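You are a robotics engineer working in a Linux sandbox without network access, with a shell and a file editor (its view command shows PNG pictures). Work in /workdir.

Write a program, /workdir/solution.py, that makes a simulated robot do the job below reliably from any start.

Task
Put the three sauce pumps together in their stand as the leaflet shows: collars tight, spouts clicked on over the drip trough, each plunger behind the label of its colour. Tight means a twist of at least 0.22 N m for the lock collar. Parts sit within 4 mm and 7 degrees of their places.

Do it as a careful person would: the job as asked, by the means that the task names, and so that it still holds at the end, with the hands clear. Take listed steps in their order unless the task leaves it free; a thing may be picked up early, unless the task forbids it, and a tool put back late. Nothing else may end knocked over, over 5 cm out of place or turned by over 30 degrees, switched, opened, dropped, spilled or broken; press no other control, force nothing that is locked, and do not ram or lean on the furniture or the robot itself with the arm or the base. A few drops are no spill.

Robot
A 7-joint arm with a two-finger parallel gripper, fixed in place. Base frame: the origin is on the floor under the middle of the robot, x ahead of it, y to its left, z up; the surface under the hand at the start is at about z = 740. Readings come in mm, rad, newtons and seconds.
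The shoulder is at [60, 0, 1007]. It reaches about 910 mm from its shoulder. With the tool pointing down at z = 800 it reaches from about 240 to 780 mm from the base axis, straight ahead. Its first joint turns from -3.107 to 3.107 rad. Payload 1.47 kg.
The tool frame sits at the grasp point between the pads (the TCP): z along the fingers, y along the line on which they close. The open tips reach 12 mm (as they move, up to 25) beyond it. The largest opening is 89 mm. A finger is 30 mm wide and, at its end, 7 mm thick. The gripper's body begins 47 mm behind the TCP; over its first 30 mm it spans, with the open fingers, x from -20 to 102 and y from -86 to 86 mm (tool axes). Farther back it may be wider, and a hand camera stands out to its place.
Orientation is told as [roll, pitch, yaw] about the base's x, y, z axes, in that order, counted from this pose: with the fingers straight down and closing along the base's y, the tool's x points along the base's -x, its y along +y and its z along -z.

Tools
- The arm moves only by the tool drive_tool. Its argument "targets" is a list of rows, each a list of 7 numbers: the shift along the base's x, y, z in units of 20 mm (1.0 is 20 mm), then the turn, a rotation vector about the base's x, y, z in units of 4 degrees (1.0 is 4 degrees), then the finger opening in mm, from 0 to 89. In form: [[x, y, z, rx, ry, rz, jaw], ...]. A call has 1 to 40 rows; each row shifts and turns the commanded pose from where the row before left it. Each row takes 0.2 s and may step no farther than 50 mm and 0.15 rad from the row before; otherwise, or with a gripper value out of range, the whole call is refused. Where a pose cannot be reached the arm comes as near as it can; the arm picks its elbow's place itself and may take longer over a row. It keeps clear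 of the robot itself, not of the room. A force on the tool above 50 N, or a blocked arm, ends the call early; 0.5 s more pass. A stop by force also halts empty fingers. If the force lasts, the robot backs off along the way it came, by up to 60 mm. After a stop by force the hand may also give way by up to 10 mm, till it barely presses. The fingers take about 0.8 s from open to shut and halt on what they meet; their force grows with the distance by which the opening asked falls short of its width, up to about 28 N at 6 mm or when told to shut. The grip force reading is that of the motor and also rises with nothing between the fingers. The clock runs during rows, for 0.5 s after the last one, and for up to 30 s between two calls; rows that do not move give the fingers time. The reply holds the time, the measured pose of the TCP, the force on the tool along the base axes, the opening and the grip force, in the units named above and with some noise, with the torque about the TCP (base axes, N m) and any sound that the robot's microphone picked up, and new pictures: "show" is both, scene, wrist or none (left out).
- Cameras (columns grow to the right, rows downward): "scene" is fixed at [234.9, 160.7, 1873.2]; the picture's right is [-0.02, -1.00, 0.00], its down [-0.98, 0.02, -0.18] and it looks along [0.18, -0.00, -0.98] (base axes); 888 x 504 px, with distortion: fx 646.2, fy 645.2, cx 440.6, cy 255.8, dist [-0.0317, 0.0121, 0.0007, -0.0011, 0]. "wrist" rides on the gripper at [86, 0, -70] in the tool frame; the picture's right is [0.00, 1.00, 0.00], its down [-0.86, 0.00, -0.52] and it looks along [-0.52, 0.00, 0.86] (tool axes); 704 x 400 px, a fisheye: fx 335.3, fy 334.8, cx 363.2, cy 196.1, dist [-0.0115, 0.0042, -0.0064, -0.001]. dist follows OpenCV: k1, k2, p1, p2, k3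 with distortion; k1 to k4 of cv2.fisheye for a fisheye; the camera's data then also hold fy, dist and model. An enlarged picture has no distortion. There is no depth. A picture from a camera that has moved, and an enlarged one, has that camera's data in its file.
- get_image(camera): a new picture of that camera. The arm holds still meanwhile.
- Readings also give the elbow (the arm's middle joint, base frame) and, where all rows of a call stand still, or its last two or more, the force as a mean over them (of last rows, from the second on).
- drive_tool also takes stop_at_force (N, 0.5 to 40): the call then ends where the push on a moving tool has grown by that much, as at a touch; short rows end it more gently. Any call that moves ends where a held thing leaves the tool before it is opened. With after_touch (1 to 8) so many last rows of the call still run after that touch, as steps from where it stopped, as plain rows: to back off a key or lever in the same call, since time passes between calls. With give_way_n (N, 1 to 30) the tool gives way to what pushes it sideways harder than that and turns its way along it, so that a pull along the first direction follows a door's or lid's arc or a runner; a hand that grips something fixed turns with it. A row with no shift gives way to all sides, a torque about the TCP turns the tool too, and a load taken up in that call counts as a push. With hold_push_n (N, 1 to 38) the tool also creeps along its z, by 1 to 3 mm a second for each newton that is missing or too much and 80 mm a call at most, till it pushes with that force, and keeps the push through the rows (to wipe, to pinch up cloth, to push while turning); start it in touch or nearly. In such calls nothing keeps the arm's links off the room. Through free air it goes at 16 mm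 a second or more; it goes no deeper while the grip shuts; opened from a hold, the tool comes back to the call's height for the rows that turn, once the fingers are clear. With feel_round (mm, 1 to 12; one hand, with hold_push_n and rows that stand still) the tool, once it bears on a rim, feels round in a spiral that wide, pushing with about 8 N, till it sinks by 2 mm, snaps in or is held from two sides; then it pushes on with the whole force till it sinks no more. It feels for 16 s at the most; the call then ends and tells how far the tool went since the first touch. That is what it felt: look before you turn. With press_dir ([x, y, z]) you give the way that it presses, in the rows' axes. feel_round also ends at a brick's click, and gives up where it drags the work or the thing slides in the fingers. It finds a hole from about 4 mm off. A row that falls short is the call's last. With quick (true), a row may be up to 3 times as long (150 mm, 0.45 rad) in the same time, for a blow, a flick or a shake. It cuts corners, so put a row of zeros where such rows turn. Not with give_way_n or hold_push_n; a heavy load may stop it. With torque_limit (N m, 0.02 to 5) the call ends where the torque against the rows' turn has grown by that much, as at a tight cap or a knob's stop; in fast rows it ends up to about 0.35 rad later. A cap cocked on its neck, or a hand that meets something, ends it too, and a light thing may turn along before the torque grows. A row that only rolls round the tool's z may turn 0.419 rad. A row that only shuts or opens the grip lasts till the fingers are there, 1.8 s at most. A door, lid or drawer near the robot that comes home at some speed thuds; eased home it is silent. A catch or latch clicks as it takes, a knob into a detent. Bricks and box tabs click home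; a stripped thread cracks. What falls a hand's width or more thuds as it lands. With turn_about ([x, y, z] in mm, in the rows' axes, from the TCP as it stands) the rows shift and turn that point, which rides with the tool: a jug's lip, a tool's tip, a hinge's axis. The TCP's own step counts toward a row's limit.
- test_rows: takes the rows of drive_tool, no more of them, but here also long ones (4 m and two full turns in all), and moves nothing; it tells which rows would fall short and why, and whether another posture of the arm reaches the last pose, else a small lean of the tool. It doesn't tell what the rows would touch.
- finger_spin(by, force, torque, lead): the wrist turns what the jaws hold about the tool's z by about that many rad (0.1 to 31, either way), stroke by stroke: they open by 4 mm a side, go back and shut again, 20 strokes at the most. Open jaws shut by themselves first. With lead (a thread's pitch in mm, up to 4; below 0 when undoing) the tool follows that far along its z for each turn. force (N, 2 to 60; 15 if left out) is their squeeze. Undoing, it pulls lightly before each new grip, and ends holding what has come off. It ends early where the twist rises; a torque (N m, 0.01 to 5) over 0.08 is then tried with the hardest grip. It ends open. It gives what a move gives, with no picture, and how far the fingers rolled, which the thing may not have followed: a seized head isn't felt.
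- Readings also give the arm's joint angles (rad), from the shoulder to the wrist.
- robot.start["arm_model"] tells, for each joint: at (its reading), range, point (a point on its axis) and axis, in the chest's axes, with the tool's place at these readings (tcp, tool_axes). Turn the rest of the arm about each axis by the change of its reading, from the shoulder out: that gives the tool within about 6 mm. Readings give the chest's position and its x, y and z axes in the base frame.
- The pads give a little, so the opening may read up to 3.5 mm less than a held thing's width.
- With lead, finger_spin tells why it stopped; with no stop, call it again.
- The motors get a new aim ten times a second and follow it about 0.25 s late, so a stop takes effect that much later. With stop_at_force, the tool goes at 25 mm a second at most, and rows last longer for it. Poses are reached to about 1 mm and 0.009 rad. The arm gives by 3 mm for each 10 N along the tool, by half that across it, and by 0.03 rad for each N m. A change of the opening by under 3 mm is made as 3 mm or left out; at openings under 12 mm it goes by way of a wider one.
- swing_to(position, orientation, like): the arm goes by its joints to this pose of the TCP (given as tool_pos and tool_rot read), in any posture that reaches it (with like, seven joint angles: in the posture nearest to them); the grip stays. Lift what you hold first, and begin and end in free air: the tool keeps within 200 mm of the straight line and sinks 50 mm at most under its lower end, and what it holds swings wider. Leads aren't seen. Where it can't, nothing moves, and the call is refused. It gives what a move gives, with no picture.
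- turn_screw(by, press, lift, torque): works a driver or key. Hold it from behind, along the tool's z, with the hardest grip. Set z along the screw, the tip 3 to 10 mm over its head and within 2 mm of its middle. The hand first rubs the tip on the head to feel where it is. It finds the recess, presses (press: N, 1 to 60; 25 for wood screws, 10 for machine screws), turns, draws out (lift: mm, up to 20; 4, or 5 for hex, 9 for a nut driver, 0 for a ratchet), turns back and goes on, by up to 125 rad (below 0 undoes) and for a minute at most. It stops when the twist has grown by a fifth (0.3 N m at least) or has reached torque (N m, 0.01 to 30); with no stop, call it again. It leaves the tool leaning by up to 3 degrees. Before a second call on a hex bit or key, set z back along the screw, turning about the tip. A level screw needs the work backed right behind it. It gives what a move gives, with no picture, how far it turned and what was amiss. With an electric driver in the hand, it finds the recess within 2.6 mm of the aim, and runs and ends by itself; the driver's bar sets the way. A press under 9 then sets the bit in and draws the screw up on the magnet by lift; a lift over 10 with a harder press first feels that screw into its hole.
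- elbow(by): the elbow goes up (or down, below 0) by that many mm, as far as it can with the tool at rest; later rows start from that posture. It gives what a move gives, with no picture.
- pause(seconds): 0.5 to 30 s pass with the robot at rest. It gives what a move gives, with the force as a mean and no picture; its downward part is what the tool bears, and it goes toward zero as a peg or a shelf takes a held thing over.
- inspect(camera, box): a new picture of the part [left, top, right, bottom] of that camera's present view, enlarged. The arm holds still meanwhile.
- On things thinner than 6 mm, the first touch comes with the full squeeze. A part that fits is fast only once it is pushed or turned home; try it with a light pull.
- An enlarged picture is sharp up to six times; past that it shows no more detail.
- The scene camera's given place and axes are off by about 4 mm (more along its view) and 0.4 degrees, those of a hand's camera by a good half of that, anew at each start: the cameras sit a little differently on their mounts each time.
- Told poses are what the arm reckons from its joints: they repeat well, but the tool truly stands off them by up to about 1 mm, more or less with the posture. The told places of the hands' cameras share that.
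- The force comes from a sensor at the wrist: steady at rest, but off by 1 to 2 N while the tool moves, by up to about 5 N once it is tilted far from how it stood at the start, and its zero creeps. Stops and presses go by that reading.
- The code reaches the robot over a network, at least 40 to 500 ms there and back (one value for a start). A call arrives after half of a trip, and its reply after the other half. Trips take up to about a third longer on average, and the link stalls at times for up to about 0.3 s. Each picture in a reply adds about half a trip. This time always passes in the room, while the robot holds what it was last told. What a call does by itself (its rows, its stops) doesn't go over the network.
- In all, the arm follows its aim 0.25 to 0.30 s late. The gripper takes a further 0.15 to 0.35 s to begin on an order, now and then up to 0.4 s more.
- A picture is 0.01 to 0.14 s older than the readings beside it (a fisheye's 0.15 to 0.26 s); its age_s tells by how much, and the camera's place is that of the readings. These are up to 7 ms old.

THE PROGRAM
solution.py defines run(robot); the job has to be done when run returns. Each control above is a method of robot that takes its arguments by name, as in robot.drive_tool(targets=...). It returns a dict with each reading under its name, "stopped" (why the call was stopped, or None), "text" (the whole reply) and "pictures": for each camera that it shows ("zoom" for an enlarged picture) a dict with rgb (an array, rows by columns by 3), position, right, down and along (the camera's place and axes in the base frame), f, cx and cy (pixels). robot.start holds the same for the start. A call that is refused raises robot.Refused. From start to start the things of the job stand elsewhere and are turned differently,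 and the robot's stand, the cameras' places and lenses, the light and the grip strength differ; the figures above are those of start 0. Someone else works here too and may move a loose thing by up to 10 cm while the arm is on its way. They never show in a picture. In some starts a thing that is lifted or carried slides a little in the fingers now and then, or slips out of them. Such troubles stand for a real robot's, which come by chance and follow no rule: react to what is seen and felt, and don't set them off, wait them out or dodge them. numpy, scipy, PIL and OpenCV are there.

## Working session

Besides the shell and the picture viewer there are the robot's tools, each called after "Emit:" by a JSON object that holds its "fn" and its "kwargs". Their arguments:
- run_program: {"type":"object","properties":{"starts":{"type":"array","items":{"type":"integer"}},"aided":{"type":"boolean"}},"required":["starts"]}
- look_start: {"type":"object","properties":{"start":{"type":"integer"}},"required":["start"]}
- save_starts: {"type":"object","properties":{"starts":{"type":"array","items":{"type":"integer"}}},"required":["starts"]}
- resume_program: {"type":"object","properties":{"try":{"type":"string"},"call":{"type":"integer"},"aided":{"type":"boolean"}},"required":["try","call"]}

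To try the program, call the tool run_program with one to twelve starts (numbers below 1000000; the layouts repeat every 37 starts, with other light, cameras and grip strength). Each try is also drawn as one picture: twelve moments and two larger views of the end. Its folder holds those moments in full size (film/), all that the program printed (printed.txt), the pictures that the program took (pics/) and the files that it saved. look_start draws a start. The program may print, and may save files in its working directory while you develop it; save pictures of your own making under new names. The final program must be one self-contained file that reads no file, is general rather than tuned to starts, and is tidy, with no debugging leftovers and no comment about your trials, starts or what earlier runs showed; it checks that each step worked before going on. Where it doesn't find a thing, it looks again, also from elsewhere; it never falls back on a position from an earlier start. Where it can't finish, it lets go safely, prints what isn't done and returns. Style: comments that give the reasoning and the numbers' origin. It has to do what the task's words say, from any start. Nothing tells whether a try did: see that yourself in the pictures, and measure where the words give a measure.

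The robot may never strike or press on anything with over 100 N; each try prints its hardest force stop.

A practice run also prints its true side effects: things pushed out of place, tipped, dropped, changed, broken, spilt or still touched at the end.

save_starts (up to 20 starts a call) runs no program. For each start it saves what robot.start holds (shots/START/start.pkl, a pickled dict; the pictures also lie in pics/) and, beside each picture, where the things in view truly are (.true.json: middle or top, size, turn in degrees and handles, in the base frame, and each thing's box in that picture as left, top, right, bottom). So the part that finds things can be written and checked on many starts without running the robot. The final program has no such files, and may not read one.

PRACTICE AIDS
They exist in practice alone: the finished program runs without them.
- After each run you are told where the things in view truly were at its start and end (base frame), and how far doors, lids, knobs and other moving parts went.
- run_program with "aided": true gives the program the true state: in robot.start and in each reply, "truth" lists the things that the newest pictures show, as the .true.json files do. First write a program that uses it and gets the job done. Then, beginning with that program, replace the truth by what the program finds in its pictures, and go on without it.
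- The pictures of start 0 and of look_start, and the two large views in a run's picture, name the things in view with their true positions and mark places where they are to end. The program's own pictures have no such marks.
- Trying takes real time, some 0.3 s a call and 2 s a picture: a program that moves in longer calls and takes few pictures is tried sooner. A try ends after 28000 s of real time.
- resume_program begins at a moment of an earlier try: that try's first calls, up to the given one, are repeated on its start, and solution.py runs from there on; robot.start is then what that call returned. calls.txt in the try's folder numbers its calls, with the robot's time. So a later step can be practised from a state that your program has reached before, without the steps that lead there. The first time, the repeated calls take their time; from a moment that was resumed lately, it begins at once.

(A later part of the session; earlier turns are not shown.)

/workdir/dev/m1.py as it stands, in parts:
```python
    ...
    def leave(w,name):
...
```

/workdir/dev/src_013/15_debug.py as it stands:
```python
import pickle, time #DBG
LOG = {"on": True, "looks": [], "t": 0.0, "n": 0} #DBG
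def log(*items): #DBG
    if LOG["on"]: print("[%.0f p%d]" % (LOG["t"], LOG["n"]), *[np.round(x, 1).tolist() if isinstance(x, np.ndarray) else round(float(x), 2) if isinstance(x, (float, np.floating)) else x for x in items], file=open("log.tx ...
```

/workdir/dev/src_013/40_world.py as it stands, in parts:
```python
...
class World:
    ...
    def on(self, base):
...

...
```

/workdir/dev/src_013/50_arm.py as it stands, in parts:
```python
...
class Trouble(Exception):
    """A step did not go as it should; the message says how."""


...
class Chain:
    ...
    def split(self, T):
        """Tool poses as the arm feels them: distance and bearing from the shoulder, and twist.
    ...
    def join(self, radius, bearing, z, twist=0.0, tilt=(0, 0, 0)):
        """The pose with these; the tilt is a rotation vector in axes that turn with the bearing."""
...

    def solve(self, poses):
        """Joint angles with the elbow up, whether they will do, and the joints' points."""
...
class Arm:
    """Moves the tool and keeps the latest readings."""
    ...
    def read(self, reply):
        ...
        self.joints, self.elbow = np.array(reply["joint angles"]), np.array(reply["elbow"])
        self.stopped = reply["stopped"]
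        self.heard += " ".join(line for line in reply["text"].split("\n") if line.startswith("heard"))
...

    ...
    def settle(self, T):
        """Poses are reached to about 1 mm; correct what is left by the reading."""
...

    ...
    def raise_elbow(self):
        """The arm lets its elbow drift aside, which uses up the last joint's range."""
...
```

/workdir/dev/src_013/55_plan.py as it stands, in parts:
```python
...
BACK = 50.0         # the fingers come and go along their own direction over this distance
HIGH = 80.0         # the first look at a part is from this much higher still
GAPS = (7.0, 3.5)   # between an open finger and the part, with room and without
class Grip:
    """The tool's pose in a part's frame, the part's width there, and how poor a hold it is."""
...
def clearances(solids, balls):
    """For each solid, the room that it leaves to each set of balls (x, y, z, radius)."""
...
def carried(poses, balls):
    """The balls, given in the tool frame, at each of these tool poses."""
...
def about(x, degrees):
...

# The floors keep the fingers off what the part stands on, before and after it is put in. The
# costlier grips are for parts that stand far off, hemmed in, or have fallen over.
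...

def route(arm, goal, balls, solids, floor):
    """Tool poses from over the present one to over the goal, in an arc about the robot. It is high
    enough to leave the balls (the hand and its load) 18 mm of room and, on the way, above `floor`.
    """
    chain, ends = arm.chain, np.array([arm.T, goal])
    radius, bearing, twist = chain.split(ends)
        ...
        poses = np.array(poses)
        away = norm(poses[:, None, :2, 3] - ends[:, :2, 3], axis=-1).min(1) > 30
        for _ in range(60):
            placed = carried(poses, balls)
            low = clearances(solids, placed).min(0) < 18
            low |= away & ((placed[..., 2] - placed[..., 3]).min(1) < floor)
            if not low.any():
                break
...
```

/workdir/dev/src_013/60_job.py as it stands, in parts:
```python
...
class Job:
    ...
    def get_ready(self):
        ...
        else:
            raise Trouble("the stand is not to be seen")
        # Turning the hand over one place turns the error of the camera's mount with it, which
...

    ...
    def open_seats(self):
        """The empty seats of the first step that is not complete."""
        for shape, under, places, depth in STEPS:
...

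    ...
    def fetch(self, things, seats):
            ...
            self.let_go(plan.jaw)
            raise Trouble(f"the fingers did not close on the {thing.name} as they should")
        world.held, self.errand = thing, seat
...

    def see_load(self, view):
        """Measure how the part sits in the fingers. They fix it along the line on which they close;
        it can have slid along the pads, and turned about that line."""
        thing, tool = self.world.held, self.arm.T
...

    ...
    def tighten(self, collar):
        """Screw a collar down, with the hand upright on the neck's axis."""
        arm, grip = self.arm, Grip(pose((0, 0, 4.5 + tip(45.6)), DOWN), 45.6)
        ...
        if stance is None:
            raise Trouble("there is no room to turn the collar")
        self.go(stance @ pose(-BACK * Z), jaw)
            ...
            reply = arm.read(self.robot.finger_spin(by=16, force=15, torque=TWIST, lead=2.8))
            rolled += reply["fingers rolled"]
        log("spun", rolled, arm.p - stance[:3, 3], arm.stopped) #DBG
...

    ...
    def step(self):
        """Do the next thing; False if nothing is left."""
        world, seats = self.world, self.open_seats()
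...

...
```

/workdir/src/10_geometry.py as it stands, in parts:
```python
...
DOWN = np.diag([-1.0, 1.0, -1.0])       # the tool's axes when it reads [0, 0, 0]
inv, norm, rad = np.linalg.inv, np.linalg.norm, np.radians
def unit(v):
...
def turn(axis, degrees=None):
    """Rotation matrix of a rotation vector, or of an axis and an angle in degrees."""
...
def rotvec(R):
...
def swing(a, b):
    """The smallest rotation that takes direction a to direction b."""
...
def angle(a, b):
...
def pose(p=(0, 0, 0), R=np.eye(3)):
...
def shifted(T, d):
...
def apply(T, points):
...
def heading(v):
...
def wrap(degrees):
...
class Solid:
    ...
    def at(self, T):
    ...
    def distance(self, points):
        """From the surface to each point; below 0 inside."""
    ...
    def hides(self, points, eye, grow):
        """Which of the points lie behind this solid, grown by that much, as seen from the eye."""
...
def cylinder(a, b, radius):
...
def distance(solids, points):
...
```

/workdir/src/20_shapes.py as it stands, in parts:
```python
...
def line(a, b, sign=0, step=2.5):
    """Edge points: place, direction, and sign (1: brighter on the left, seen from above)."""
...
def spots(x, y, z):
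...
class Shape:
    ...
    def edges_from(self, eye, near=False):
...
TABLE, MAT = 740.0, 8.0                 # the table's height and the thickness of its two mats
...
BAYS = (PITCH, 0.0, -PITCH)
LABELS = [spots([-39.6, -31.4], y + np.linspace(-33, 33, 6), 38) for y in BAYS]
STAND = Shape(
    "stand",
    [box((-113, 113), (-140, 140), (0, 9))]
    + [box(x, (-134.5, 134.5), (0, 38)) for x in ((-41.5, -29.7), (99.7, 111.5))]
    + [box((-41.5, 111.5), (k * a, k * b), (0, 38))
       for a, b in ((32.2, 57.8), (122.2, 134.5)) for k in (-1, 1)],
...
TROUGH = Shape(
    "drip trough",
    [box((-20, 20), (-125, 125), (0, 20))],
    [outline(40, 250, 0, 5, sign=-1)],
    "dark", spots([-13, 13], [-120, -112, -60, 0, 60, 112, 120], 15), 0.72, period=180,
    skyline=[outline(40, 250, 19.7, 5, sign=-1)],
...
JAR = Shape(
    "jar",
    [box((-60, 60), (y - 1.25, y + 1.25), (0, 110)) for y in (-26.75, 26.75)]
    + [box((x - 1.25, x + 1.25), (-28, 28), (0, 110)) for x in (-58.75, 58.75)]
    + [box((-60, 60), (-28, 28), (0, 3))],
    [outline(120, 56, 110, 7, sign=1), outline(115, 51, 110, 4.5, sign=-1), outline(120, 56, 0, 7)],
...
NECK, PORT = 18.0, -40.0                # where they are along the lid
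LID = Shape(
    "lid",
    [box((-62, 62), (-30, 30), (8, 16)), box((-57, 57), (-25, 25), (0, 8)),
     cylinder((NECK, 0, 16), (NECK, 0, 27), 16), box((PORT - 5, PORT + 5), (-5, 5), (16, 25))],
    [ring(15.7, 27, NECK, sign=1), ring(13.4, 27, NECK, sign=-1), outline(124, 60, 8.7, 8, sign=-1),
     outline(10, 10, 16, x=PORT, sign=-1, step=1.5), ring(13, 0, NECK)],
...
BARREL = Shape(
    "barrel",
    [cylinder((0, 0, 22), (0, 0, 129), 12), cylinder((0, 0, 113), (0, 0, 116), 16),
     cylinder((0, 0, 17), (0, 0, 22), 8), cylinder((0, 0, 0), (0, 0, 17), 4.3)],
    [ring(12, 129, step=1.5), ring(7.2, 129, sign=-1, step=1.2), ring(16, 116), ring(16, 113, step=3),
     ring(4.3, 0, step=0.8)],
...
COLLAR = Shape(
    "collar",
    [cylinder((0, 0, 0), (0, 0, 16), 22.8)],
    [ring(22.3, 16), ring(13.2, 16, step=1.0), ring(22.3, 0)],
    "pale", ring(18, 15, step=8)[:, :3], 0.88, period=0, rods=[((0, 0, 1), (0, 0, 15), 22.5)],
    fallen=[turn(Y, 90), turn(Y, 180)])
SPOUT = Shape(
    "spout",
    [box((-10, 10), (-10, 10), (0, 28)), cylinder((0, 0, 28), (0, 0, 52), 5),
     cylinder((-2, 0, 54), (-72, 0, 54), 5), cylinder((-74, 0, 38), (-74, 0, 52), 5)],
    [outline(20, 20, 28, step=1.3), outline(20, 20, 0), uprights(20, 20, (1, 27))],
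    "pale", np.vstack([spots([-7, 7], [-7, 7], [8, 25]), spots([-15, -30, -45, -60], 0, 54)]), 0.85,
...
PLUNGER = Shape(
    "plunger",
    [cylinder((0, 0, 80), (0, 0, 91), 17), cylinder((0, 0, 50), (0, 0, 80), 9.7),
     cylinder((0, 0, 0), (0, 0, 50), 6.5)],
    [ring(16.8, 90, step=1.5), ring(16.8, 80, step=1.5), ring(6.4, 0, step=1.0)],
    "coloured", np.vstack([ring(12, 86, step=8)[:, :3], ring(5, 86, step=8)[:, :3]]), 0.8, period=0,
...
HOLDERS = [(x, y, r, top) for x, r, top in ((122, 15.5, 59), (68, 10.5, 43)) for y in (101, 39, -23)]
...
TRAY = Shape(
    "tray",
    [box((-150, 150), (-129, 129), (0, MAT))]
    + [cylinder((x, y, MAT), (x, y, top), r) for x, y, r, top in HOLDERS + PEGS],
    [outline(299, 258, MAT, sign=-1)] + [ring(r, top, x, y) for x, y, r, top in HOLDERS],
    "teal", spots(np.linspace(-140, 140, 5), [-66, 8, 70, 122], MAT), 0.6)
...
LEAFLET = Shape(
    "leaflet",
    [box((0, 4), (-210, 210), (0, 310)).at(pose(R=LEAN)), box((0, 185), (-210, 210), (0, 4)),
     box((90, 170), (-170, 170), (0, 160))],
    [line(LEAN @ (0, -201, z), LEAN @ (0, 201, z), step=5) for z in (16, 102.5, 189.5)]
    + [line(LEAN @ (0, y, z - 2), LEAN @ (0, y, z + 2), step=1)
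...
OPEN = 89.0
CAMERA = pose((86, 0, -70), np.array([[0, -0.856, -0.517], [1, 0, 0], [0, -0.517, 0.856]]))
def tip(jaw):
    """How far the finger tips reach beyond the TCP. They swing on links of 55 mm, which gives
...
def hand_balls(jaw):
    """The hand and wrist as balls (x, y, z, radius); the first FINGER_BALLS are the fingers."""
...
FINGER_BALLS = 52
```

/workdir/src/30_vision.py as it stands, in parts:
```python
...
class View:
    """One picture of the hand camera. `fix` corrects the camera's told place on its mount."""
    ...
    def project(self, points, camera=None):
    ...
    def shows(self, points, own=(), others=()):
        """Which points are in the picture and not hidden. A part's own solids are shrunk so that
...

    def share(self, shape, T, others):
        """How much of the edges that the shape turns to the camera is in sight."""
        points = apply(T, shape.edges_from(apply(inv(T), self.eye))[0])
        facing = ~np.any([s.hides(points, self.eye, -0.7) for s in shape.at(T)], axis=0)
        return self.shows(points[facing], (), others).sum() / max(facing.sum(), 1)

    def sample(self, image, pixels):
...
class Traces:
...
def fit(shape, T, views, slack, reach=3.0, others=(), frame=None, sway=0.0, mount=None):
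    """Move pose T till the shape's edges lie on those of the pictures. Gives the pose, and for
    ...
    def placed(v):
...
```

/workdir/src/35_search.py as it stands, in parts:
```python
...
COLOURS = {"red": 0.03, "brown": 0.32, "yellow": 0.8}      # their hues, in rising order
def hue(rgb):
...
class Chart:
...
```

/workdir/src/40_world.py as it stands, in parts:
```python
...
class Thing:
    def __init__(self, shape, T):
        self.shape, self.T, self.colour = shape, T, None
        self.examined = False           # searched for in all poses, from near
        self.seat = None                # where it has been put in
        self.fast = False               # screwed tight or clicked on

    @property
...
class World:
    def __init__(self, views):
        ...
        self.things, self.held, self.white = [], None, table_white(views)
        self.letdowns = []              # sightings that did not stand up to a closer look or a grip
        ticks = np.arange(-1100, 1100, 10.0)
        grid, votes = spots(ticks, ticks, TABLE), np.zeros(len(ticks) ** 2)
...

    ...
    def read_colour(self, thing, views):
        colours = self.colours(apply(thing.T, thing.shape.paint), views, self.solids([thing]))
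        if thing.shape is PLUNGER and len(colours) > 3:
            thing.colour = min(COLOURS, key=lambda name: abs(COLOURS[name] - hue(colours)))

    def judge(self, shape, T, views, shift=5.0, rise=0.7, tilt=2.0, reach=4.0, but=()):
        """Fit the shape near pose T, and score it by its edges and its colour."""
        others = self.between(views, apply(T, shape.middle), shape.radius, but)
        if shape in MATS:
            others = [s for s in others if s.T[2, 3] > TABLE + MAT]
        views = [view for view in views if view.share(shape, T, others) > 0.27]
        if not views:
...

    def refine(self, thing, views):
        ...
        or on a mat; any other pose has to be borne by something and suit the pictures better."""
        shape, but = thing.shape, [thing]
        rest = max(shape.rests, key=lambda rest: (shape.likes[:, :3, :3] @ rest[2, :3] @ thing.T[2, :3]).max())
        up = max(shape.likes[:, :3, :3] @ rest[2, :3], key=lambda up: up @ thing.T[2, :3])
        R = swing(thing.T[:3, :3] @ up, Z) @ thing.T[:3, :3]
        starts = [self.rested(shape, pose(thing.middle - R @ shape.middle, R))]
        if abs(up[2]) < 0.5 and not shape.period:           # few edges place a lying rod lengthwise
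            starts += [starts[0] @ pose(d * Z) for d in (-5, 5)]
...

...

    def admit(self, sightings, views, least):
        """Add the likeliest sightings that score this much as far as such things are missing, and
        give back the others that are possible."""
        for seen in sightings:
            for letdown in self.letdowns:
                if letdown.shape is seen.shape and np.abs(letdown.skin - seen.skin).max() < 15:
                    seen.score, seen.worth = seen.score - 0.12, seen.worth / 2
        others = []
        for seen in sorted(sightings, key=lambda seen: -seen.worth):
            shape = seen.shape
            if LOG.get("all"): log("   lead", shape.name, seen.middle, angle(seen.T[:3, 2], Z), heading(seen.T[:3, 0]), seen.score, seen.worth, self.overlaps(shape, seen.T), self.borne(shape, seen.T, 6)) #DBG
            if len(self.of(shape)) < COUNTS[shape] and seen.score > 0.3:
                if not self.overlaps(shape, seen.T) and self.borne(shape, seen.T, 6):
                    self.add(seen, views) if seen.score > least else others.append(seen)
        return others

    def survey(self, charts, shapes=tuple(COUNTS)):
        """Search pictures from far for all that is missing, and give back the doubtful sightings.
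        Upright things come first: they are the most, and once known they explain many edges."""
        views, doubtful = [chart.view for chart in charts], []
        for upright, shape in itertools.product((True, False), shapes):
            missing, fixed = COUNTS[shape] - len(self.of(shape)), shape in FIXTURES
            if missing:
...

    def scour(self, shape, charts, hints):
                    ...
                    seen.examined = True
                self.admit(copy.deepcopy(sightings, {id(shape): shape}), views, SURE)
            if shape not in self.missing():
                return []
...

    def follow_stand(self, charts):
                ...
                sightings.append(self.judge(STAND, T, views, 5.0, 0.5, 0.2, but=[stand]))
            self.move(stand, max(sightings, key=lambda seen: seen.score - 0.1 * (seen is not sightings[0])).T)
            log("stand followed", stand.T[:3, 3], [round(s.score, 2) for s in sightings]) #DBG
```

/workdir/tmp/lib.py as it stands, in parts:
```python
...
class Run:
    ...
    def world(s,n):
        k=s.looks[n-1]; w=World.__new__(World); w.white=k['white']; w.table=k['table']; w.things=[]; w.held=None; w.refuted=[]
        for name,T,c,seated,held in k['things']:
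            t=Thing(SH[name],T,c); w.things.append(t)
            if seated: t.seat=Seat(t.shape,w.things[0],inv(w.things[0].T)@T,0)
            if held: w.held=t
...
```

```bash
cd /workdir && grep -h "TROUBLE" runs/013*/log.txt | cut -c1-120 | sort | uniq -c | sort -rn | head -5; for s in 37 40 41 56 59 83; do echo == $s; grep -h "TROUBLE" runs/013_start$s/log.txt | head -4; done; head -5 runs/013_start83/calls.txt; cat dev/m1.py | head -60
```

```text
      1 [999 p102] TROUBLE there is no way to take hold of a red plunger and put it in
      1 [995 p99] TROUBLE there is no way to take hold of a red plunger and put it in
      1 [990 p100] TROUBLE there is no way to take hold of a red plunger and put it in
      1 [988 p97] TROUBLE there is no way to take hold of a red plunger and put it in
      1 [981 p98] TROUBLE there is no way to take hold of a red plunger and put it in
== 37
[287 p28] TROUBLE the lid slipped out of the fingers
[400 p43] TROUBLE a lid is missing
[416 p45] TROUBLE there is no way to take hold of a lid and put it in
[424 p47] TROUBLE there is no way to take hold of a lid and put it in
== 40
[151 p19] TROUBLE there is no way to take hold of a jar and put it in
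[156 p21] TROUBLE there is no way to take hold of a jar and put it in
[164 p23] TROUBLE there is no way to take hold of a jar and put it in
[169 p25] TROUBLE there is no way to take hold of a jar and put it in
== 41
[942 p85] TROUBLE there is no way to take hold of a red plunger and put it in
[950 p87] TROUBLE there is no way to take hold of a red plunger and put it in
[958 p89] TROUBLE there is no way to take hold of a red plunger and put it in
[965 p91] TROUBLE there is no way to take hold of a red plunger and put it in
== 56
[343 p38] TROUBLE the barrel stuck 4 mm above its seat
[361 p39] TROUBLE the barrel stuck 5 mm above its seat
[589 p58] TROUBLE the collar stuck 11 mm above its seat
[598 p59] TROUBLE the collar stuck 11 mm above its seat
== 59
[239 p29] TROUBLE the lid slipped out of the fingers
[306 p38] TROUBLE the lid stuck 9 mm above its seat
[786 p70] TROUBLE the spout stuck 4 mm above its seat
[938 p88] TROUBLE there is no way to take hold of a red plunger and put it in
== 83
[657 p62] TROUBLE the collar slipped out of the fingers
[791 p71] TROUBLE the spout slipped out of the fingers
[803 p74] TROUBLE the spout is not where it was
[814 p77] TROUBLE the spout is not where it was
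1 7.3 s drive_tool
2 7.5 s inspect
3 10.0 s drive_tool
4 10.2 s inspect
5 12.7 s drive_tool

def tool(p,head):
    return pose(p,turn(Z,head+180)@DOWN)
def run(robot):
    a=Arm(robot)
    def say(tag): print(tag,'p',a.p.round(1),'w',a.width,'F',a.force,'|',(a.stopped or '')[:60],[l for l in a.text.split('\n') if 'sound' in l or 'heard' in l], flush=True)
    def go(p,head,**k):
        _,t0,w0=a.chain.split(a.T); _,t1,w1=a.chain.split(tool(p,head))
        n=int(max(1,abs(w1-w0)/7,norm(np.array(p)-a.p)/40))+1
        if not a.drive([a.chain.join(a.p+(p-a.p)*s,t0+(t1-t0)*s,w0+(w1-w0)*s) for s in np.arange(1,n+1)/n],**k): say('STOP')
    def dz(d,**k): return a.drive([shifted(a.T,d*Z)],**k)
    def pic(box=(167,4,559,396)): robot.inspect(camera='wrist',box=list(box))
    def pick(xy,ztip,head,w,name):
        z=ztip+tip(w)
        a.jaw=min(89,w+22); go(np.array([*a.p[:2],1050]),heading(a.T[:3,0])); go(np.array([*xy,1050]),head,rest=1)
        go(np.array([*xy,z+50]),head,rest=1); pic()
        go(np.array([*xy,z]),head,stride=15,rest=1); say(name+' at')
        a.grip(0); say(name+' grip')
        dz(25,stride=10,rest=2); say(name+' lifted')
        go(np.array([*xy,1050]),head,rest=2); pic()
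        return z
    def hover(xy,z,head,name):
        go(np.array([*xy,1050]),head,rest=1); go(np.array([*xy,z]),head,rest=2); a.settle(tool([*xy,z],head)); say(name+' hover'); pic()
    def leave(w,name):
        a.grip(w+14); say(name+' open'); dz(50,stride=15,rest=2); pic()
    z=pick((505,285),828,0,56,'jar')
    hover((475,65),z+42,0,'jar'); dz(-55,stop_at_force=6); say('jar down'); leave(56,'jar')
    z=pick((355,285),756.5,0,60,'lid')
    hover((475,65),z+120,0,'lid'); dz(-30,stop_at_force=6); say('lid down'); leave(60,'lid')
    z=pick((552,-233),866,0,24,'barrel')
    hover((493,65),z+138,0,'barrel'); dz(-135,stop_at_force=6); say('barrel down'); leave(24,'barrel')
    z=pick((317,-295),752,90,46,'collar')
    hover((493,65),z+152,0,'collar'); dz(-40,stop_at_force=4); say('collar down'); pic()
    for k in range(3):
        a.read(robot.finger_spin(by=12,force=15,torque=0.3,lead=2.5)); say('spin'); print(a.text)
        if a.stopped: break
    a.jaw=a.width
    dz(50,stride=15,rest=2); pic()
    z=pick((443,-295),756,0,20,'spout')
    hover((435,65),z+135,0,'spout'); dz(-30,stop_at_force=4); say('spout down'); pic()
    for f in (8,8,8):
        dz(-10,stop_at_force=f); say('push'); print(a.text[-300:])
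    leave(20,'spout')
    z=pick((498,-233),826,0,33,'plunger')
    hover((493,65),z+152,0,'plunger'); dz(-70,stop_at_force=4); say('plunger down'); pic()
    for f in (4,4,4):
        dz(-10,stop_at_force=f); say('push'); print(a.text[-300:])
    leave(33,'plunger')
    for h in (0,60,120):
        go(np.array([475,65,1000.])-turn(Z,h)@[0,0,0],h,rest=2); pic()
```

```bash
cd /workdir && python3 - <<'E'
import re
def sub(f,a,b,n=1):
    s=open(f).read(); assert s.count(a)>=1,(f,a); open(f,'w').write(s.replace(a,b) if n==0 else s.replace(a,b,n))

# ---- vision: visibility by share or by amount
sub('src/30_vision.py','''    def share(self, shape, T, others):
        """How much of the edges that the shape turns to the camera is in sight."""
        points = apply(T, shape.edges_from(apply(inv(T), self.eye))[0])
        facing = ~np.any([s.hides(points, self.eye, -0.7) for s in shape.at(T)], axis=0)
        return self.shows(points[facing], (), others).sum() / max(facing.sum(), 1)
''','''    def sees(self, shape, T, others):
        """Whether enough is in sight to judge by: over a quarter of the edges that the shape turns
        to the camera, or 120 edge points of a large one."""
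        points = apply(T, shape.edges_from(apply(inv(T), self.eye))[0])
        facing = ~np.any([s.hides(points, self.eye, -0.7) for s in shape.at(T)], axis=0)
        return self.shows(points[facing], (), others).sum() > min(0.27 * facing.sum(), 120)
''')
sub('src/40_world.py','if view.share(shape, T, others) > 0.27]','if view.sees(shape, T, others)]')

sub('src/40_world.py','''        self.shape, self.T, self.colour = shape, T, None
        self.examined = False           # searched for in all poses, from near
        self.seat = None                # where it has been put in
        self.fast = False               # screwed tight or clicked on
''','''        self.shape, self.T = shape, T
        self.hue = self.colour = None   # of a plunger
        self.examined = False           # searched for in all poses, from near
        self.seat = None                # where it has been put in
        self.turned = 0.0               # how far (rad) a collar has been screwed on
        self.fast = False               # screwed tight or clicked on
''')
sub('src/40_world.py','''        if thing.shape is PLUNGER and len(colours) > 3:
            thing.colour = min(COLOURS, key=lambda name: abs(COLOURS[name] - hue(colours)))
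''','''        if thing.shape is PLUNGER and len(colours) > 3:
            thing.hue = hue(colours)
            # There is one of each colour, so their order decides where the light is misleading.
            ranked = sorted((t for t in self.of(PLUNGER) if t.hue is not None), key=lambda t: t.hue)
            names = min(itertools.combinations(COLOURS, len(ranked)),
                        key=lambda names: sum(abs(COLOURS[n] - t.hue) for n, t in zip(names, ranked)))
            for t, name in zip(ranked, names):
                t.colour = name
''')
sub('src/40_world.py','''        shape, but = thing.shape, [thing]
        rest = max(shape.rests, key=lambda rest: (shape.likes[:, :3, :3] @ rest[2, :3] @ thing.T[2, :3]).max())
        up = max(shape.likes[:, :3, :3] @ rest[2, :3], key=lambda up: up @ thing.T[2, :3])
''','''        shape, but = thing.shape, [thing]
        ups = np.vstack([shape.likes[:, :3, :3] @ rest[2, :3] for rest in shape.rests])
        up = ups[(ups @ thing.T[2, :3]).argmax()]
        if not shape.period:                                # a round part may have rolled
            up = turn(Z, heading(thing.T[2, :3]) - heading(up)) @ up
''')
s=open('src/40_world.py').read()
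a=s.index('    def admit(self'); b=s.index('    def survey(self')
s=s[:a]+'''    def admit(self, sightings, views, least):
        """Add the likeliest sightings that score this much, as far as such things are missing, and
        give back the others that are possible. A pose counts for less each time it has let us down."""
        def discounted(seen):
            times = sum(t.shape is seen.shape and np.abs(t.skin - seen.skin).max() < 15
                        for t in self.letdowns)
            return Sighting(seen.shape, seen.T, seen.score - 0.1 * times, seen.points)

        others = []
        for seen, rated in sorted(((s, discounted(s)) for s in sightings), key=lambda s: -s[1].worth):
            shape = seen.shape
            if LOG.get("all"): log("   lead", shape.name, seen.middle, angle(seen.T[:3, 2], Z), heading(seen.T[:3, 0]), rated.score, rated.worth, self.overlaps(shape, seen.T), self.borne(shape, seen.T, 6)) #DBG
            if len(self.of(shape)) == COUNTS[shape] or rated.score < 0.3:
                continue
            if not self.overlaps(shape, seen.T) and self.borne(shape, seen.T, 6):
                if rated.score > least and all(norm(t.middle - seen.middle) > 25 for t in others):
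                    self.add(seen, views)
                else:
                    others.append(seen)
        return others

'''+s[b:]
s=s.replace('''                self.admit(copy.deepcopy(sightings, {id(shape): shape}), views, SURE)
''','''                self.admit(sightings, views, SURE)
''')
s=s.replace('''            self.move(stand, max(sightings, key=lambda seen: seen.score - 0.1 * (seen is not sightings[0])).T)
''','''            best = likeliest(sightings)
            self.move(stand, (best if best.score > PLAIN else sightings[0]).T)
''')
s=s.replace('''        self.letdowns = []              # sightings that did not stand up to a closer look or a grip
''','''        self.letdowns = []              # things that did not stand up to a closer look or a grip
''')
open('src/40_world.py','w').write(s)

sub('src/50_arm.py','''    """A step did not go as it should; the message says how."""
''','''    """A step did not go as it should. The message says how, and `place` where to look again."""

    def __init__(self, message, place=None):
        super().__init__(message)
        self.place = place
''')

# ---- planner
s=open('src/55_plan.py').read()
a=s.index('# The floors keep the fingers off'); b=s.index('def route(')
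s=s[:a]+'''def over(z):
    """Frame for grips from below, on a part of this height that lies upside down."""
    return pose(z * Z, turn(Y, 180))


def across(x, z, degrees):
    """Frame for grips that close along the part's own z, about (x, z), from that side of it."""
    return pose((x, 0, z), turn(Z, degrees) @ turn(X, 90))


TILTS = (0, 15, 30, 45)
# The floors keep the fingers off what the part stands on, before and after it is put in. The
# costlier grips are for parts that stand far off, are hemmed in or have fallen over.
GRIPS = {
    TROUGH: [*grips(TROUGH, 40, (-120, 120, 1, 19), 5, range(-60, 61, 30), TILTS[:3], about(0, 90)),
             *grips(TROUGH, 40, (-120, 120, 1, 19), 11, range(-60, 61, 60), TILTS, about(0, 90), 2.0)],
    JAR: [*grips(JAR, 56, (-53, 53, 0, 110), 84, range(-40, 41, 20), TILTS),
          *grips(JAR, 56, (-53, 53, 0, 110), 92, range(-40, 41, 20), (15, 30, 45, 60), cost=0.5),
          *(g for a in (-90, 90)                            # an end wall between the fingers
            for g in grips(JAR, 2.5, (-20, 20, 0, 110), 88, (-4, 0, 4), TILTS, about(58.75, a), 4.0))],
    LID: [*grips(LID, 60, (-54, 54, 8, 16), 4.5, range(-30, 31, 15), TILTS),
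          *grips(LID, 60, (-54, 54, 8, 16), 9, range(-40, 41, 20), (0,), cost=1.5),
          *grips(LID, 60, (-54, 54, 8, 16), 1.5, (-45, -20, 20, 45), (30, 45, 60), cost=2.5),
          *(g for a in range(0, 180, 30)
            for g in grips(LID, 32, (0, 0, 16, 27), 18, (-9, 0, 9), TILTS[:3], about(NECK, a), 5.0))],
    BARREL: [*grips(BARREL, 24, (0, 0, 117, 129), 118, np.linspace(-10, 10, 7), (*TILTS, 60, 75))],
    COLLAR: [*grips(COLLAR, 45.6, (0, 0, 0, 16), 4, range(-10, 11, 5), (*TILTS, 60))],
    SPOUT: [*grips(SPOUT, 20, (-10, 10, 0, 28), 7, (-8, 0, 8), TILTS),
            *grips(SPOUT, 20, (-10, 10, 0, 28), 7, (-6, -2, 2, 6), (30, 45, 60), about(0, 90), 1.5)],
    PLUNGER: [*grips(PLUNGER, 34, (0, 0, 80, 89), 75, (-8, 0, 8), TILTS),
              *grips(PLUNGER, 34, (0, 0, 80, 89), 66, range(-8, 9, 4), (45, 60, 75), cost=1.0)],
}
# These will not do for putting a part in, only for laying it down where it can be gripped anew.
ROUGH_GRIPS = {
    TROUGH: [*grips(TROUGH, 40, (-120, 120, 1, 19), 5, (-90, 0, 90), TILTS, over(20) @ about(0, 90)),
             *grips(TROUGH, 20, (-120, 120, -19, 19), 4, (-60, 0, 60), TILTS[:3], across(0, 10, 90))],
    JAR: [*grips(JAR, 56, (-53, 53, 0, 110), 84, range(-40, 41, 20), (*TILTS, 60), over(110)),
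          *grips(JAR, 56, (-50, 50, -53, 53), 28, (-30, 0, 30), TILTS, pose(55 * Z, turn(Y, 90)))],
    LID: [*grips(LID, 60, (-54, 54, 0, 8), -5, range(-48, 49, 24), (*TILTS, 60, 72), over(16)),
          *(g for a in (-90, 90) for g in grips(LID, 60, (-4, 4, -54, 54), 30, (-8, 0, 8), TILTS,
                                                pose(12 * Z, turn(Y, a)))),
          *(g for a in (0, 180)
            for g in grips(LID, 16, (-12, 12, -25, 25), 8, (0,), TILTS[:2], across(-17, 8, a)))],
    BARREL: [g for floor in (30, 62, 80)
             for g in grips(BARREL, 24, (0, 0, 22, 112), floor, (-7, -2, 2, 7), range(30, 151, 15))],
    COLLAR: [*grips(COLLAR, 45.6, (0, 0, 0, 16), 3, range(-10, 11, 5), (*TILTS, 60), over(16)),
             *grips(COLLAR, 45.6, (0, 0, 0, 16), -7, (-8, 8), (75, 90, 105)),
             *grips(COLLAR, 16, (-10, 10, 14, 20), 6, (0,), (0,), across(0, 8, 0))],
    SPOUT: [*grips(SPOUT, 10, (-60, -14, 54, 54), 47, (-45, -25), TILTS),
            *grips(SPOUT, 20, (-10, 10, 0, 28), 0, (-6, -2, 2, 6), range(75, 136, 15), about(0, 90)),
            *(g for a in (0, 180)
              for g in grips(SPOUT, 10, (-12, 12, 0, 0), -5, (0,), TILTS[:3], across(-37, 54, a)))],
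    PLUNGER: [*grips(PLUNGER, 19.4, (0, 0, 50, 78), 47, (-8, -5, 5, 8), (90, 105, 120)),
              *grips(PLUNGER, 13, (0, 0, 2, 48), 14, (-8, -4, 4, 8), range(60, 166, 15)),
              *grips(PLUNGER, 11, (-6, 6, 11, 16), 10.7, (0,), (0,), across(0, 85.5, 0))],
}
# Let go at these tilts, which are short of the balance on its edge, a part falls onto its foot.
TOPPLES = {LID: [turn(Y, a) for a in (-70, -45, 45, 70)] + [turn(X, a) for a in (-50, 50)],
           COLLAR: [turn(Y, 45)], TROUGH: [turn(Y, 45)]}


class Stances:
    """The tool poses in which each grip can take a part from one of these poses, or leave it there.
    The fingers need this much room."""

    def __init__(self, chain, grips, poses, solids, room):
        self.grips, self.solids, self.room, self.found = grips, solids + [TABLE_TOP], room, {}
        self.tools = poses @ np.array([g.G for g in grips])[:, None]
        self.costs = np.full(self.tools.shape[:2], np.inf)
        down = self.tools[..., 2, 2] < -0.25
        if down.any():
            tools = self.tools[down]
            highs = tools @ pose(-BACK * Z) + pose(HIGH * Z) - pose()
            q, fine, _ = chain.solve(np.vstack([tools, highs]))
            q, fine = q[:len(tools)], fine[:len(tools)] & fine[len(tools):]
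            lean, view = (np.degrees(np.arccos(np.clip(-tools[:, 2, :3] @ v, -1, 1)))
                          for v in (Z, CAMERA[:3, 2]))
            # Best is a hand that points down, with its camera looking down and its joints mid-range.
            cost = (lean / 30) ** 2 + 0.5 * (view / 45) ** 2 + (q[:, 6] / 2.2) ** 2
            cost += np.maximum(0, np.abs(q[:, 3] - 1.8) - 0.7) * 3 + np.maximum(0, 0.5 - q[:, 5]) * 4
            self.costs[down] = np.where(fine, cost, np.inf)

    def surcharge(self, T, cost, degrees):
        """Add this to the cost of the stances near tool pose T."""
        cos = (np.einsum("...ij,ij", self.tools[..., :3, :3], T[:3, :3]) - 1) / 2
        near = norm(self.tools[..., :3, 3] - T[:3, 3], axis=-1) < 25
        self.costs += cost * (near & (cos > np.cos(rad(degrees))))

    def best(self, k):
        """For grip k: (cost, tool pose, opening) of its best stance that leaves the hand room."""
        if k not in self.found:
            grip, usable = self.grips[k], np.isfinite(self.costs[k])
            tools, self.found[k] = self.tools[k, usable], (np.inf, None, None)
            ups = np.array([pose(d * Z) - pose() for d in (0, 12, 25, 50, 80)])
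            backs = tools[:, None] @ np.array([pose(-d * Z) for d in (0, 20, BACK)])
            for gap in GAPS if usable.any() else ():
                ways = (np.hstack([backs, backs[:, -1:] + ups[3:]]), tools[:, None] + ups)
                balls = np.hstack([carried(way, hand_balls(jaw))
                                   for way, jaw in zip(ways, (grip.jaw(gap), grip.width))])
                # The fingers' place and size are well known; the rest of the hand needs more room.
                balls[..., FINGER_BALLS:, 3] += 3.5
                room = clearances(self.solids, balls.reshape(len(tools), -1, 4))
                costs = self.costs[k, usable] + (np.maximum(0, 8 - room) ** 2).sum(0) / 25
                costs = np.where(room.min(0) > self.room, costs + (GAPS[0] - gap) / 3, np.inf)
                if costs.min() < self.found[k][0]:
                    self.found[k] = costs.min(), tools[costs.argmin()], grip.jaw(gap)
        return self.found[k]


class Plan:
    """How to bring a part to a seat: the cheapest grip that suits both the stances for taking it
    and those for leaving it. The cost is infinite if there is none under the limit."""

    def __init__(self, thing, seat, takes, leaves, limit=np.inf):
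        self.thing, self.seat, self.cost = thing, seat, np.inf
        least = takes.costs.min(1) + leaves.costs.min(1) + [g.cost for g in takes.grips]
        for k in np.argsort(least):
            if least[k] >= min(self.cost, limit):
                break
            taking, take, jaw = takes.best(k)
            cost = taking + takes.grips[k].cost + (leaves.best(k)[0] if take is not None else 0)
            if cost < min(self.cost, limit):
                self.cost, self.grip, self.take, self.jaw = cost, takes.grips[k], take, jaw
                self.leave = leaves.best(k)[1]


class Seat:
    """A place for a part on another thing, and how far the part goes in or over there. It is one of
    the leaflet's if `final`, and else one to rest the part on for a while."""

    def __init__(self, shape, base, offset, depth=0.0, final=False, colour=None):
        self.shape, self.base, self.offset, self.depth = shape, base, offset, depth
        self.final, self.colour = final, colour

    @property
    def T(self):
        return self.base.T @ self.offset


class Planner:
    """Chooses which part to take up next, how, and where to put it."""

    def __init__(self, chain, world):
        self.chain, self.world = chain, world
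        self.failures = []              # tool poses that did not work

    def stances(self, thing, T, grips, keep=None, room=1.2, but=()):
        """Those near the tool pose `keep` are a little cheaper, so that a plan is kept to."""
        stances = Stances(self.chain, grips, T @ thing.shape.likes,
                          self.world.solids([thing, *but]), room)
        for failure in self.failures:
            stances.surcharge(failure, 5.0, 20)
        if keep is not None:
            stances.surcharge(keep, -0.6, 10)
        return stances

    def covering(self, seat):
        """The loose things that lie in a part's way into the seat."""
        way = np.vstack([apply(seat.T, seat.shape.skin) + z * Z for z in (0, 12, 25, 50, 80)])
        return [t for t in self.world.loose() if distance(t.solids, way).min() < 2]

    def resting_places(self, thing, away=None):
        """Empty holders, and for each way up and round the freest spot on the mats within easy
        reach. `away` is a point to keep clear of."""
        shape, world, seats = thing.shape, self.world, []
        others = [s for s in world.solids([thing]) if s.top > TABLE + MAT + 3]
        others += [] if away is None else [cylinder(away - 200 * Z, away + 200 * Z, 90)]
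        for tray, (x, y, radius, top) in itertools.product(world.of(TRAY), HOLDERS):
            above = apply(tray.T, [(x, y, top + 20)])
            if shape is (BARREL if radius > 12 else PLUNGER) and distance(others, above) > 12:
                seats.append(Seat(shape, tray, pose((x, y, MAT)), top - MAT))
        grid = spots(*[range(-105, 106, 21)] * 2, MAT)
        # A barrel or a plunger cannot stand on its tip.
        lays = shape.rests[shape in (BARREL, PLUNGER):] + [*map(shape.laid, TOPPLES.get(shape, ()))]
        for lay, yaw in itertools.product(lays, range(0, 360, 45)):
            T, free = pose(R=turn(Z, yaw)) @ lay, []
            if lay[2, 2] > 0.999 and yaw >= max(shape.period, 1):
                continue
            skins = grid[:, None] + apply(T, shape.skin[::1 + len(shape.skin) // 60])
            for mat in world.of(*MATS):
                room = distance(others, apply(mat.T, skins)).min(1)
                reach = norm((apply(mat.T, grid) - self.chain.shoulder)[:, :2], axis=1)
                ease = np.minimum(room, 70) - np.abs(reach - 480) / 4
                fits = (np.abs(skins) < mat.solids[0].half + [0, 0, 1e3] - 4).all((1, 2)) & (room > 15)
                free += [(e, mat, p) for e, p in zip(ease[fits], grid[fits])]
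            if free:
                _, mat, p = max(free, key=lambda spot: spot[0])
                seats.append(Seat(shape, mat, shifted(T, p)))
        return seats

    def direct(self, things, seats):
        """The cheapest plan that puts one of the parts straight into one of the seats, if any."""
        best, limit, grips = None, np.inf, GRIPS[things[0].shape]
        takes = {thing: self.stances(thing, thing.T, grips) for thing in things}
        middle = np.mean([t.middle for t in things], axis=0)
        for seat in seats:
            covering = self.covering(seat)
            leaves = self.stances((covering + things)[0], seat.T, grips)
            # Filling the farthest seat first spares carrying parts over those that are in.
            gain = norm(seat.T[:3, 3] - middle) / 100
            for thing in things:
                if thing.colour == seat.colour and covering in ([], [thing]):
                    plan = Plan(thing, seat, takes[thing], leaves, limit + gain)
                    if plan.cost < np.inf:
                        best, limit = plan, plan.cost - gain
        return best

    def staged(self, thing, seats, away=None):
        """The best plan that lays the part down where it can be gripped for one of the seats or,
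        failing that, lays it down as upright as can be. None if it cannot be moved."""
        shape, best, limit = thing.shape, None, np.inf
        grips = GRIPS[shape] + ROUGH_GRIPS[shape]
        takes = self.stances(thing, thing.T, grips)
        if Plan(thing, None, takes, takes).cost == np.inf:
            return None
        leaves = [self.stances(thing, s.T, GRIPS[shape]) for s in seats if s.colour == thing.colour]
        for place in self.resting_places(thing, away):
            plan = Plan(thing, place, takes, self.stances(thing, place.T, grips), limit)
            if plan.cost < np.inf:
                onward = 80 - 30 * place.T[2, 2]
                if leaves and not any(np.allclose(place.offset[2, :3], R[2]) for R in TOPPLES.get(shape, ())):
                    between = self.stances(thing, place.T, GRIPS[shape])
                    onward = min(onward, *(Plan(thing, None, between, last, limit - plan.cost).cost
                                           for last in leaves))
                if plan.cost + onward < limit:
                    best, limit = plan, plan.cost + onward
        return best

    def make_room(self, thing, seats):
        """A plan that moves a loose thing off the seats or away from the part, if any."""
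        def hindrance(other):
            takes = self.stances(thing, thing.T, GRIPS[thing.shape] + ROUGH_GRIPS[thing.shape], but=[other])
            return Plan(thing, None, takes, takes).cost == np.inf, norm(other.middle - thing.middle)

        near = [t for t in self.world.loose() if 0 < norm(t.middle - thing.middle) < 170]
        others = [t for seat in seats for t in self.covering(seat)] + sorted(near, key=hindrance)
        return next(filter(None, (self.staged(t, [], thing.middle) for t in others)), None)

    def choose(self, things, seats):
        plan = self.direct(things, seats)
        # A cost of 25 is that of a hand that lies almost level, or of a stance that keeps failing.
        if plan is None or plan.cost > 25:
            ways = itertools.product((self.staged, self.make_room), [plan.thing] if plan else things)
            plan = next(filter(None, (way(thing, seats) for way, thing in ways)), plan)
        if plan is None:
            raise Trouble(f"there is no way to take hold of the {things[0].name}", things[0].middle)
        log("plan", plan.thing.name, plan.thing.middle, "final" if plan.seat.final else "REST", plan.seat.T[:3, 3], angle(plan.seat.T[:3, 2], Z), "cost", plan.cost, "w", plan.grip.width, plan.jaw, "lean", round(angle(plan.take[:3, 2], -Z)), round(angle(plan.leave[:3, 2], -Z)), "twist", round(self.chain.split(plan.take)[2]), round(self.chain.split(plan.leave)[2])) #DBG
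        return plan

    def revise(self, plan):
        """The plan, after a better look at its part."""
        thing, seat = plan.thing, plan.seat
        grips = GRIPS[thing.shape] + ([] if seat.final else ROUGH_GRIPS[thing.shape])
        plan = Plan(thing, seat, self.stances(thing, thing.T, grips, plan.take),
                    self.stances(thing, seat.T, grips))
        if plan.cost == np.inf or (seat.final and thing.colour != seat.colour):
            raise Trouble(f"the {thing.name} needs another plan")
        return plan


'''+s[b:]
s=s.replace('''def route(arm, goal, balls, solids, floor):
    """Tool poses from over the present one to over the goal, in an arc about the robot. It is high
    enough to leave the balls (the hand and its load) 18 mm of room and, on the way, above `floor`.
    """
''','''def route(arm, goal, balls, solids, room, floor):
    """Tool poses from over the present one to over the goal, in an arc about the robot. It is high
    enough to leave the balls (the hand and its load) this much room and to keep them above `floor`.
    """
''')
s=s.replace('''        away = norm(poses[:, None, :2, 3] - ends[:, :2, 3], axis=-1).min(1) > 30
''','')
s=s.replace('''            low = clearances(solids, placed).min(0) < 18
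            low |= away & ((placed[..., 2] - placed[..., 3]).min(1) < floor)
''','''            low = clearances(solids, placed).min(0) < room
            low |= (placed[..., 2] - placed[..., 3]).min(1) < floor
''')
open('src/55_plan.py','w').write(s)
E
cat > src/60_worker.py <<'E'


# ---------------------------------------------------------------------------------------------
# Moving about the bench, and looking.
# ---------------------------------------------------------------------------------------------

def levelled(T, z):
    """The pose set upright at this height."""
    return pose((*T[:2, 3], z), turn(Z, heading(T[:3, 0])))


class Worker:
    def __init__(self, robot):
        self.robot, self.arm, self.fix = robot, Arm(robot), pose()
        self.lens = View(robot.start["pictures"]["wrist"], pose())
        self.world = World([View(robot.start["pictures"]["scene"], pose())])
        self.grip = None                # how the held part is held
        self.room = 18.0                # that is kept round the hand and its load on the way

    # ----- moving -----

    def drive(self, poses, **options):
        """Drive, and see that the load is still there; False if the call was stopped."""
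        arm, thing = self.arm, self.world.held
        done = arm.drive(poses, **options)
        if thing:
            thing.T = arm.T @ inv(self.grip.G)
            # The fingers are told to shut 10 mm further than the part lets them. On a thin wall
            # that shows too little, but the robot feels it go.
            if arm.width < arm.jaw + 1.5 and (arm.jaw or "left the tool" in arm.stopped):
                self.world.held = None
                self.world.forget(thing)
                raise Trouble(f"the {thing.name} slipped out of the fingers", thing.middle)
            if abs(arm.width - self.grip.width) > 4.5:
                self.grip = Grip(self.grip.G, arm.width)
                raise Trouble(f"the {thing.name} has twisted in the fingers")
        return done

    def move(self, poses, **options):
        """A move that should meet nothing."""
        if not self.drive(poses, **options):
            self.room = min(self.room + 12, 45)
            raise Trouble(f"a move ended early ({self.arm.stopped})", self.arm.p)

    def go(self, goal, jaw=None, down=True):
        """Go up, over to the goal and, if wanted, gently down to it."""
        arm, thing = self.arm, self.world.held
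        balls = np.vstack([hand_balls(arm.width), hand_balls(jaw or arm.width)[:FINGER_BALLS]])
        if thing:
            load = apply(inv(self.grip.G), thing.shape.skin)
            balls = np.vstack([balls, np.insert(load, 3, 0.0, axis=1)])
        # A load is carried low, just clear of the cloths on the table. An empty hand clears all
        # loose things, wherever they may have been put since they were seen.
        floor = TABLE + (60 if thing else 150)
        way = route(arm, goal, balls, self.world.solids(), self.room, floor)
        if way[0][2, 3] > arm.p[2] + 5:
            self.move(way[:1], stride=20)
        arm.raise_elbow()
        arm.jaw = jaw or arm.jaw
        self.move(way[1:], rest=1)
        if down and arm.p[2] > goal[2, 3] + 2:
            self.move([goal], stride=10, rest=1, stop_at_force=7)

    def let_go(self, jaw):
        self.world.held = None
        self.arm.grip(jaw)
        self.move([self.arm.T @ pose(-BACK * Z)], stride=12, rest=1)

    # ----- looking -----

    def look(self, points=None):
        """An enlarged picture from the hand: of these points, or as wide as a square one gets."""
        frame = np.array(self.lens.rgb.shape[1::-1])
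        size, centre = frame[1] - 8, self.lens.centre
        if points is not None:
            pixels = np.clip(self.lens.project(points, self.arm.T @ CAMERA), 0, frame)
            size = np.clip(np.ptp(pixels, axis=0).max() + 40, 160, size)
            centre = (pixels.min(0) + pixels.max(0)) / 2
        corner = np.clip(centre - size / 2, 0, frame - size)
        reply = self.robot.inspect(camera="wrist", box=[int(v) for v in (*corner, *corner + int(size))])
        keep_look(self) #DBG
        return View(reply["pictures"]["zoom"], self.fix, self.arm.T, self.arm.width)

    def look_over(self, first):
        """Pictures straight down on the whole bench from 530 mm above it, from this bearing on.
        Tilting the hand by 31 degrees makes its camera look straight down."""
        chain, views = self.arm.chain, []
        bearings = [b for b in range(first, 99, 28)
                    if self.world.inside(chain.join(520, b, TABLE)[:3, 3]) > -80]
        for bearing in sorted(bearings, reverse=bool(chain.split(self.arm.T)[1] > np.mean(bearings))):
            self.go(chain.join(500, bearing, TABLE + 456, tilt=(0, rad(-31), 0)), OPEN)
            views.append(self.look())
        return views

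    def look_at(self, place):
        """Pictures of a place from 350 mm, from three sides as far as the arm reaches them."""
        chain, solids, views = self.arm.chain, self.world.solids(), []
        column = np.linspace([*place[:2], TABLE], [*place[:2], TABLE + 200], 11)
        top = max([TABLE + 40] + [min(s.top, TABLE + 200) for s in solids if s.distance(column).min() < 60])
        centre = np.array([*place[:2], (TABLE + top) / 2])
        around = centre + spots([-50, 0, 50], [-50, 0, 50], 0)
        around = around[distance(solids, around) > 0]
        bearing = chain.split(pose(centre))[1]
        for side in (-60, 180, 60):
            tools, costs = [], []
            for way, lean in itertools.product((0, -30, 30), (18, 9, 28, 40)):
                out = turn(Z, bearing + side + way) @ turn(Y, lean) @ Z
                hidden = np.any([s.hides(around, centre + 350 * out, 0) for s in solids], axis=0).sum()
                for twist in range(-120, 121, 30):
                    axes = turn(Z, bearing + twist + 180) @ DOWN @ CAMERA[:3, :3]
                    tools.append(pose(centre + 350 * out, swing(axes[:, 2], -out) @ axes) @ inv(CAMERA))
                    costs.append(hidden + abs(way) / 30 + abs(lean - 18) / 10 + abs(twist) / 90
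                                 + angle(tools[-1][:3, 2], -Z) / 30)
            room = clearances(solids, carried(np.array(tools), hand_balls(OPEN))).min(0)
            fine = chain.solve(tools)[1] & (room > self.room + 5)
            if fine.any():
                self.go(tools[np.where(fine, costs, np.inf).argmin()], OPEN)
                views.append(self.look())
        return views

    def charts(self, views):
        return [Chart(view, self.world.white, view.eye, 440) for view in views]

    def calibrate(self, stand, far):
        """True the hand's camera on the stand, and give the pictures from near; None if the stand
        does not bear them out. Turning the hand over one place turns the error of the camera's
        mount with it, which tells that error from the stand's place."""
        radius, bearing, _ = self.arm.chain.split(stand.T)
        near = []
        for twist in (100, 0, -100):
            self.go(self.arm.chain.join(radius, bearing, TABLE + 260, twist))
            near.append(self.look())
        stand.T, support = fit(STAND, levelled(stand.T, TABLE), near + far, [4, 4, 0.5, 0.2, 0.2, 2],
                               mount=[2.5, 2.5, 4, 0.3, 0.3, 0.3])
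        log("stand", stand.T[:3, 3], heading(stand.T[:3, 0]), support.mean(), "fix", (inv(near[0].told) @ near[0].camera)[:3, 3]) #DBG
        if self.world.judge(STAND, stand.T, near, 1.0, 0.5, 0.2, but=[stand]).score < PLAIN:
            return None
        self.fix = inv(near[0].told) @ near[0].camera
        return near
E
cat > src/70_job.py <<'E'


# ---------------------------------------------------------------------------------------------
# The job.
# ---------------------------------------------------------------------------------------------

# The leaflet's steps: the part, what it goes on, where its foot comes to rest there, and how far it
# goes in or over. A collar first rests on the start of its thread.
STEPS = [(TROUGH, STAND, [(-85, 0, 8)], 4),
         (JAR, STAND, [(35, y, 8) for y in BAYS], 30),
         (LID, JAR, [(0, 0, 102.5)], 8),
         (BARREL, LID, [(NECK, 0, -84)], 112),
         (COLLAR, LID, [(NECK, 0, 25.7)], 19),
         (SPOUT, LID, [(PORT, 0, 15.5)], 9),
         (PLUNGER, BARREL, [(0, 0, 80.5)], 50)]
THREAD = 6.5        # how far a collar goes down its thread, in two turns
TWIST = 0.3         # N m: a third over the 0.22 that counts as tight
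PATIENCE = 14       # setbacks and new grips in a row, with no part put in


class Stuck(Exception):
    """The job cannot be finished; the message says why."""


class Job(Worker):
    def __init__(self, robot):
        super().__init__(robot)
        self.planner = self.labels = None
        self.errand = None              # the plan for the held part; without one it is put down
        self.suspects = []              # places that need a new look
        self.setbacks = 0
        self.checked = False            # whether the stand has been looked over since the last change

    # ----- what is where -----

    def get_ready(self):
        """Find the stand, true the camera on it, read its labels and find the rest."""
        for first in (-84, -70, -77):
            views = self.look_over(first)
            self.world = world = World(views)
            world.survey(self.charts(views), (STAND, LEAFLET))
            near = world.of(STAND) and self.calibrate(world.of(STAND)[0], views)
            if near:
                break
        else:
            raise Stuck("the stand is not to be seen")
        world.things = world.of(STAND)
        hues = [hue(world.colours(apply(world.things[0].T, points), near)) for points in LABELS]
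        self.labels = [list(COLOURS)[rank] for rank in np.argsort(np.argsort(hues))]
        log("labels", self.labels, np.array(hues) * 10) #DBG
        self.planner = Planner(self.arm.chain, world)
        self.search(world.survey(self.charts(views)))

    def open_seats(self):
        """The empty seats of the first step that is not complete."""
        for shape, under, places, depth in STEPS:
            if shape.name in LOG["skip"]: continue #DBG
            taken = [t.seat.T for t in self.world.of(shape) if t.seat]
            seats = [Seat(shape, base, pose(p), depth, final=True)
                     for base in self.world.of(under) if base.seat or under is STAND for p in places]
            seats = [s for s in seats if all(norm((s.T - T)[:3, 3]) > 1 for T in taken)]
            for seat in seats if shape is PLUNGER else ():
                y = apply(inv(self.world.of(STAND)[0].T), seat.T[:3, 3])[1]
                seat.colour = self.labels[np.abs(y - np.array(BAYS)).argmin()]
            if seats:
                return seats
        return []

    def sits(self, thing, seat, views, least):
        """Whether the pictures show the part in the seat; None if they do not show the seat. The
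        bounds allow for a jar's play in its bay and for the error of a single picture."""
        seen = self.world.judge(thing.shape, seat.T, views, 2.5, 2.5, 2.5, but=[thing])
        off = seen.middle - apply(seat.T, thing.shape.middle)
        log("sits?", thing.name, seen.score, off, angle(seen.T[:3, 2], Z), wrap(heading(seen.T[:3, 0]) - heading(seat.T[:3, 0]))) #DBG
        if not seen.points:
            return None
        if seen.score < least or np.abs(off).max() > 5 or angle(seen.T[:3, 2], Z) > 5:
            return False
        if thing.shape is JAR:
            self.world.move(thing, levelled(seen.T, seat.T[2, 3]))
        return True

    def examine(self, place):
        """Bring what is known round a place up to date, and give the doubtful sightings there."""
        world, views, gone = self.world, self.look_at(place), []
        if not views:
            return []
        charts = [Chart(view, world.white, place, 200) for view in views]
        world.follow_stand(charts)
        for thing in world.loose():
            seen = world.refine(thing, views)
            least = PLAIN if charts[0].covers(thing.middle) and not thing.examined else DOUBTFUL
            if seen.points and (seen.score < least or norm((thing.middle - place)[:2]) < 40):
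                log("gone?", thing.name, thing.middle, seen.score) #DBG
                gone.append(thing)
        for thing in world.things:
            if thing.seat and not thing.fast and world.stack(thing) == [thing]:
                if self.sits(thing, thing.seat, views, DOUBTFUL) is False:
                    gone.append(thing)
        for thing in gone:
            world.forget(thing)
        # A part may have dropped right into a seat. A spout does not show whether it has clicked.
        for seat in self.open_seats():
            thing = Thing(seat.shape, seat.T)
            if seat.shape in world.missing() and seat.shape is not SPOUT:
                if self.sits(thing, seat, views, PLAIN):
                    world.add(thing, views)
                    thing.seat = seat if thing.colour == seat.colour else None
        doubtful = []
        for shape in world.missing():
            hints = [t.T for t in gone + self.open_seats() if t.shape is shape]
            doubtful += world.scour(shape, charts, hints)
        log("examined", place, "missing", [s.name for s in world.missing()], time.process_time()) #DBG
        return [(seen, views) for seen in doubtful]

    def search(self, leads=(), doubtful=(), seen_at=()):
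        """Find the missing parts: at the best leads from near, and all over the bench from far.
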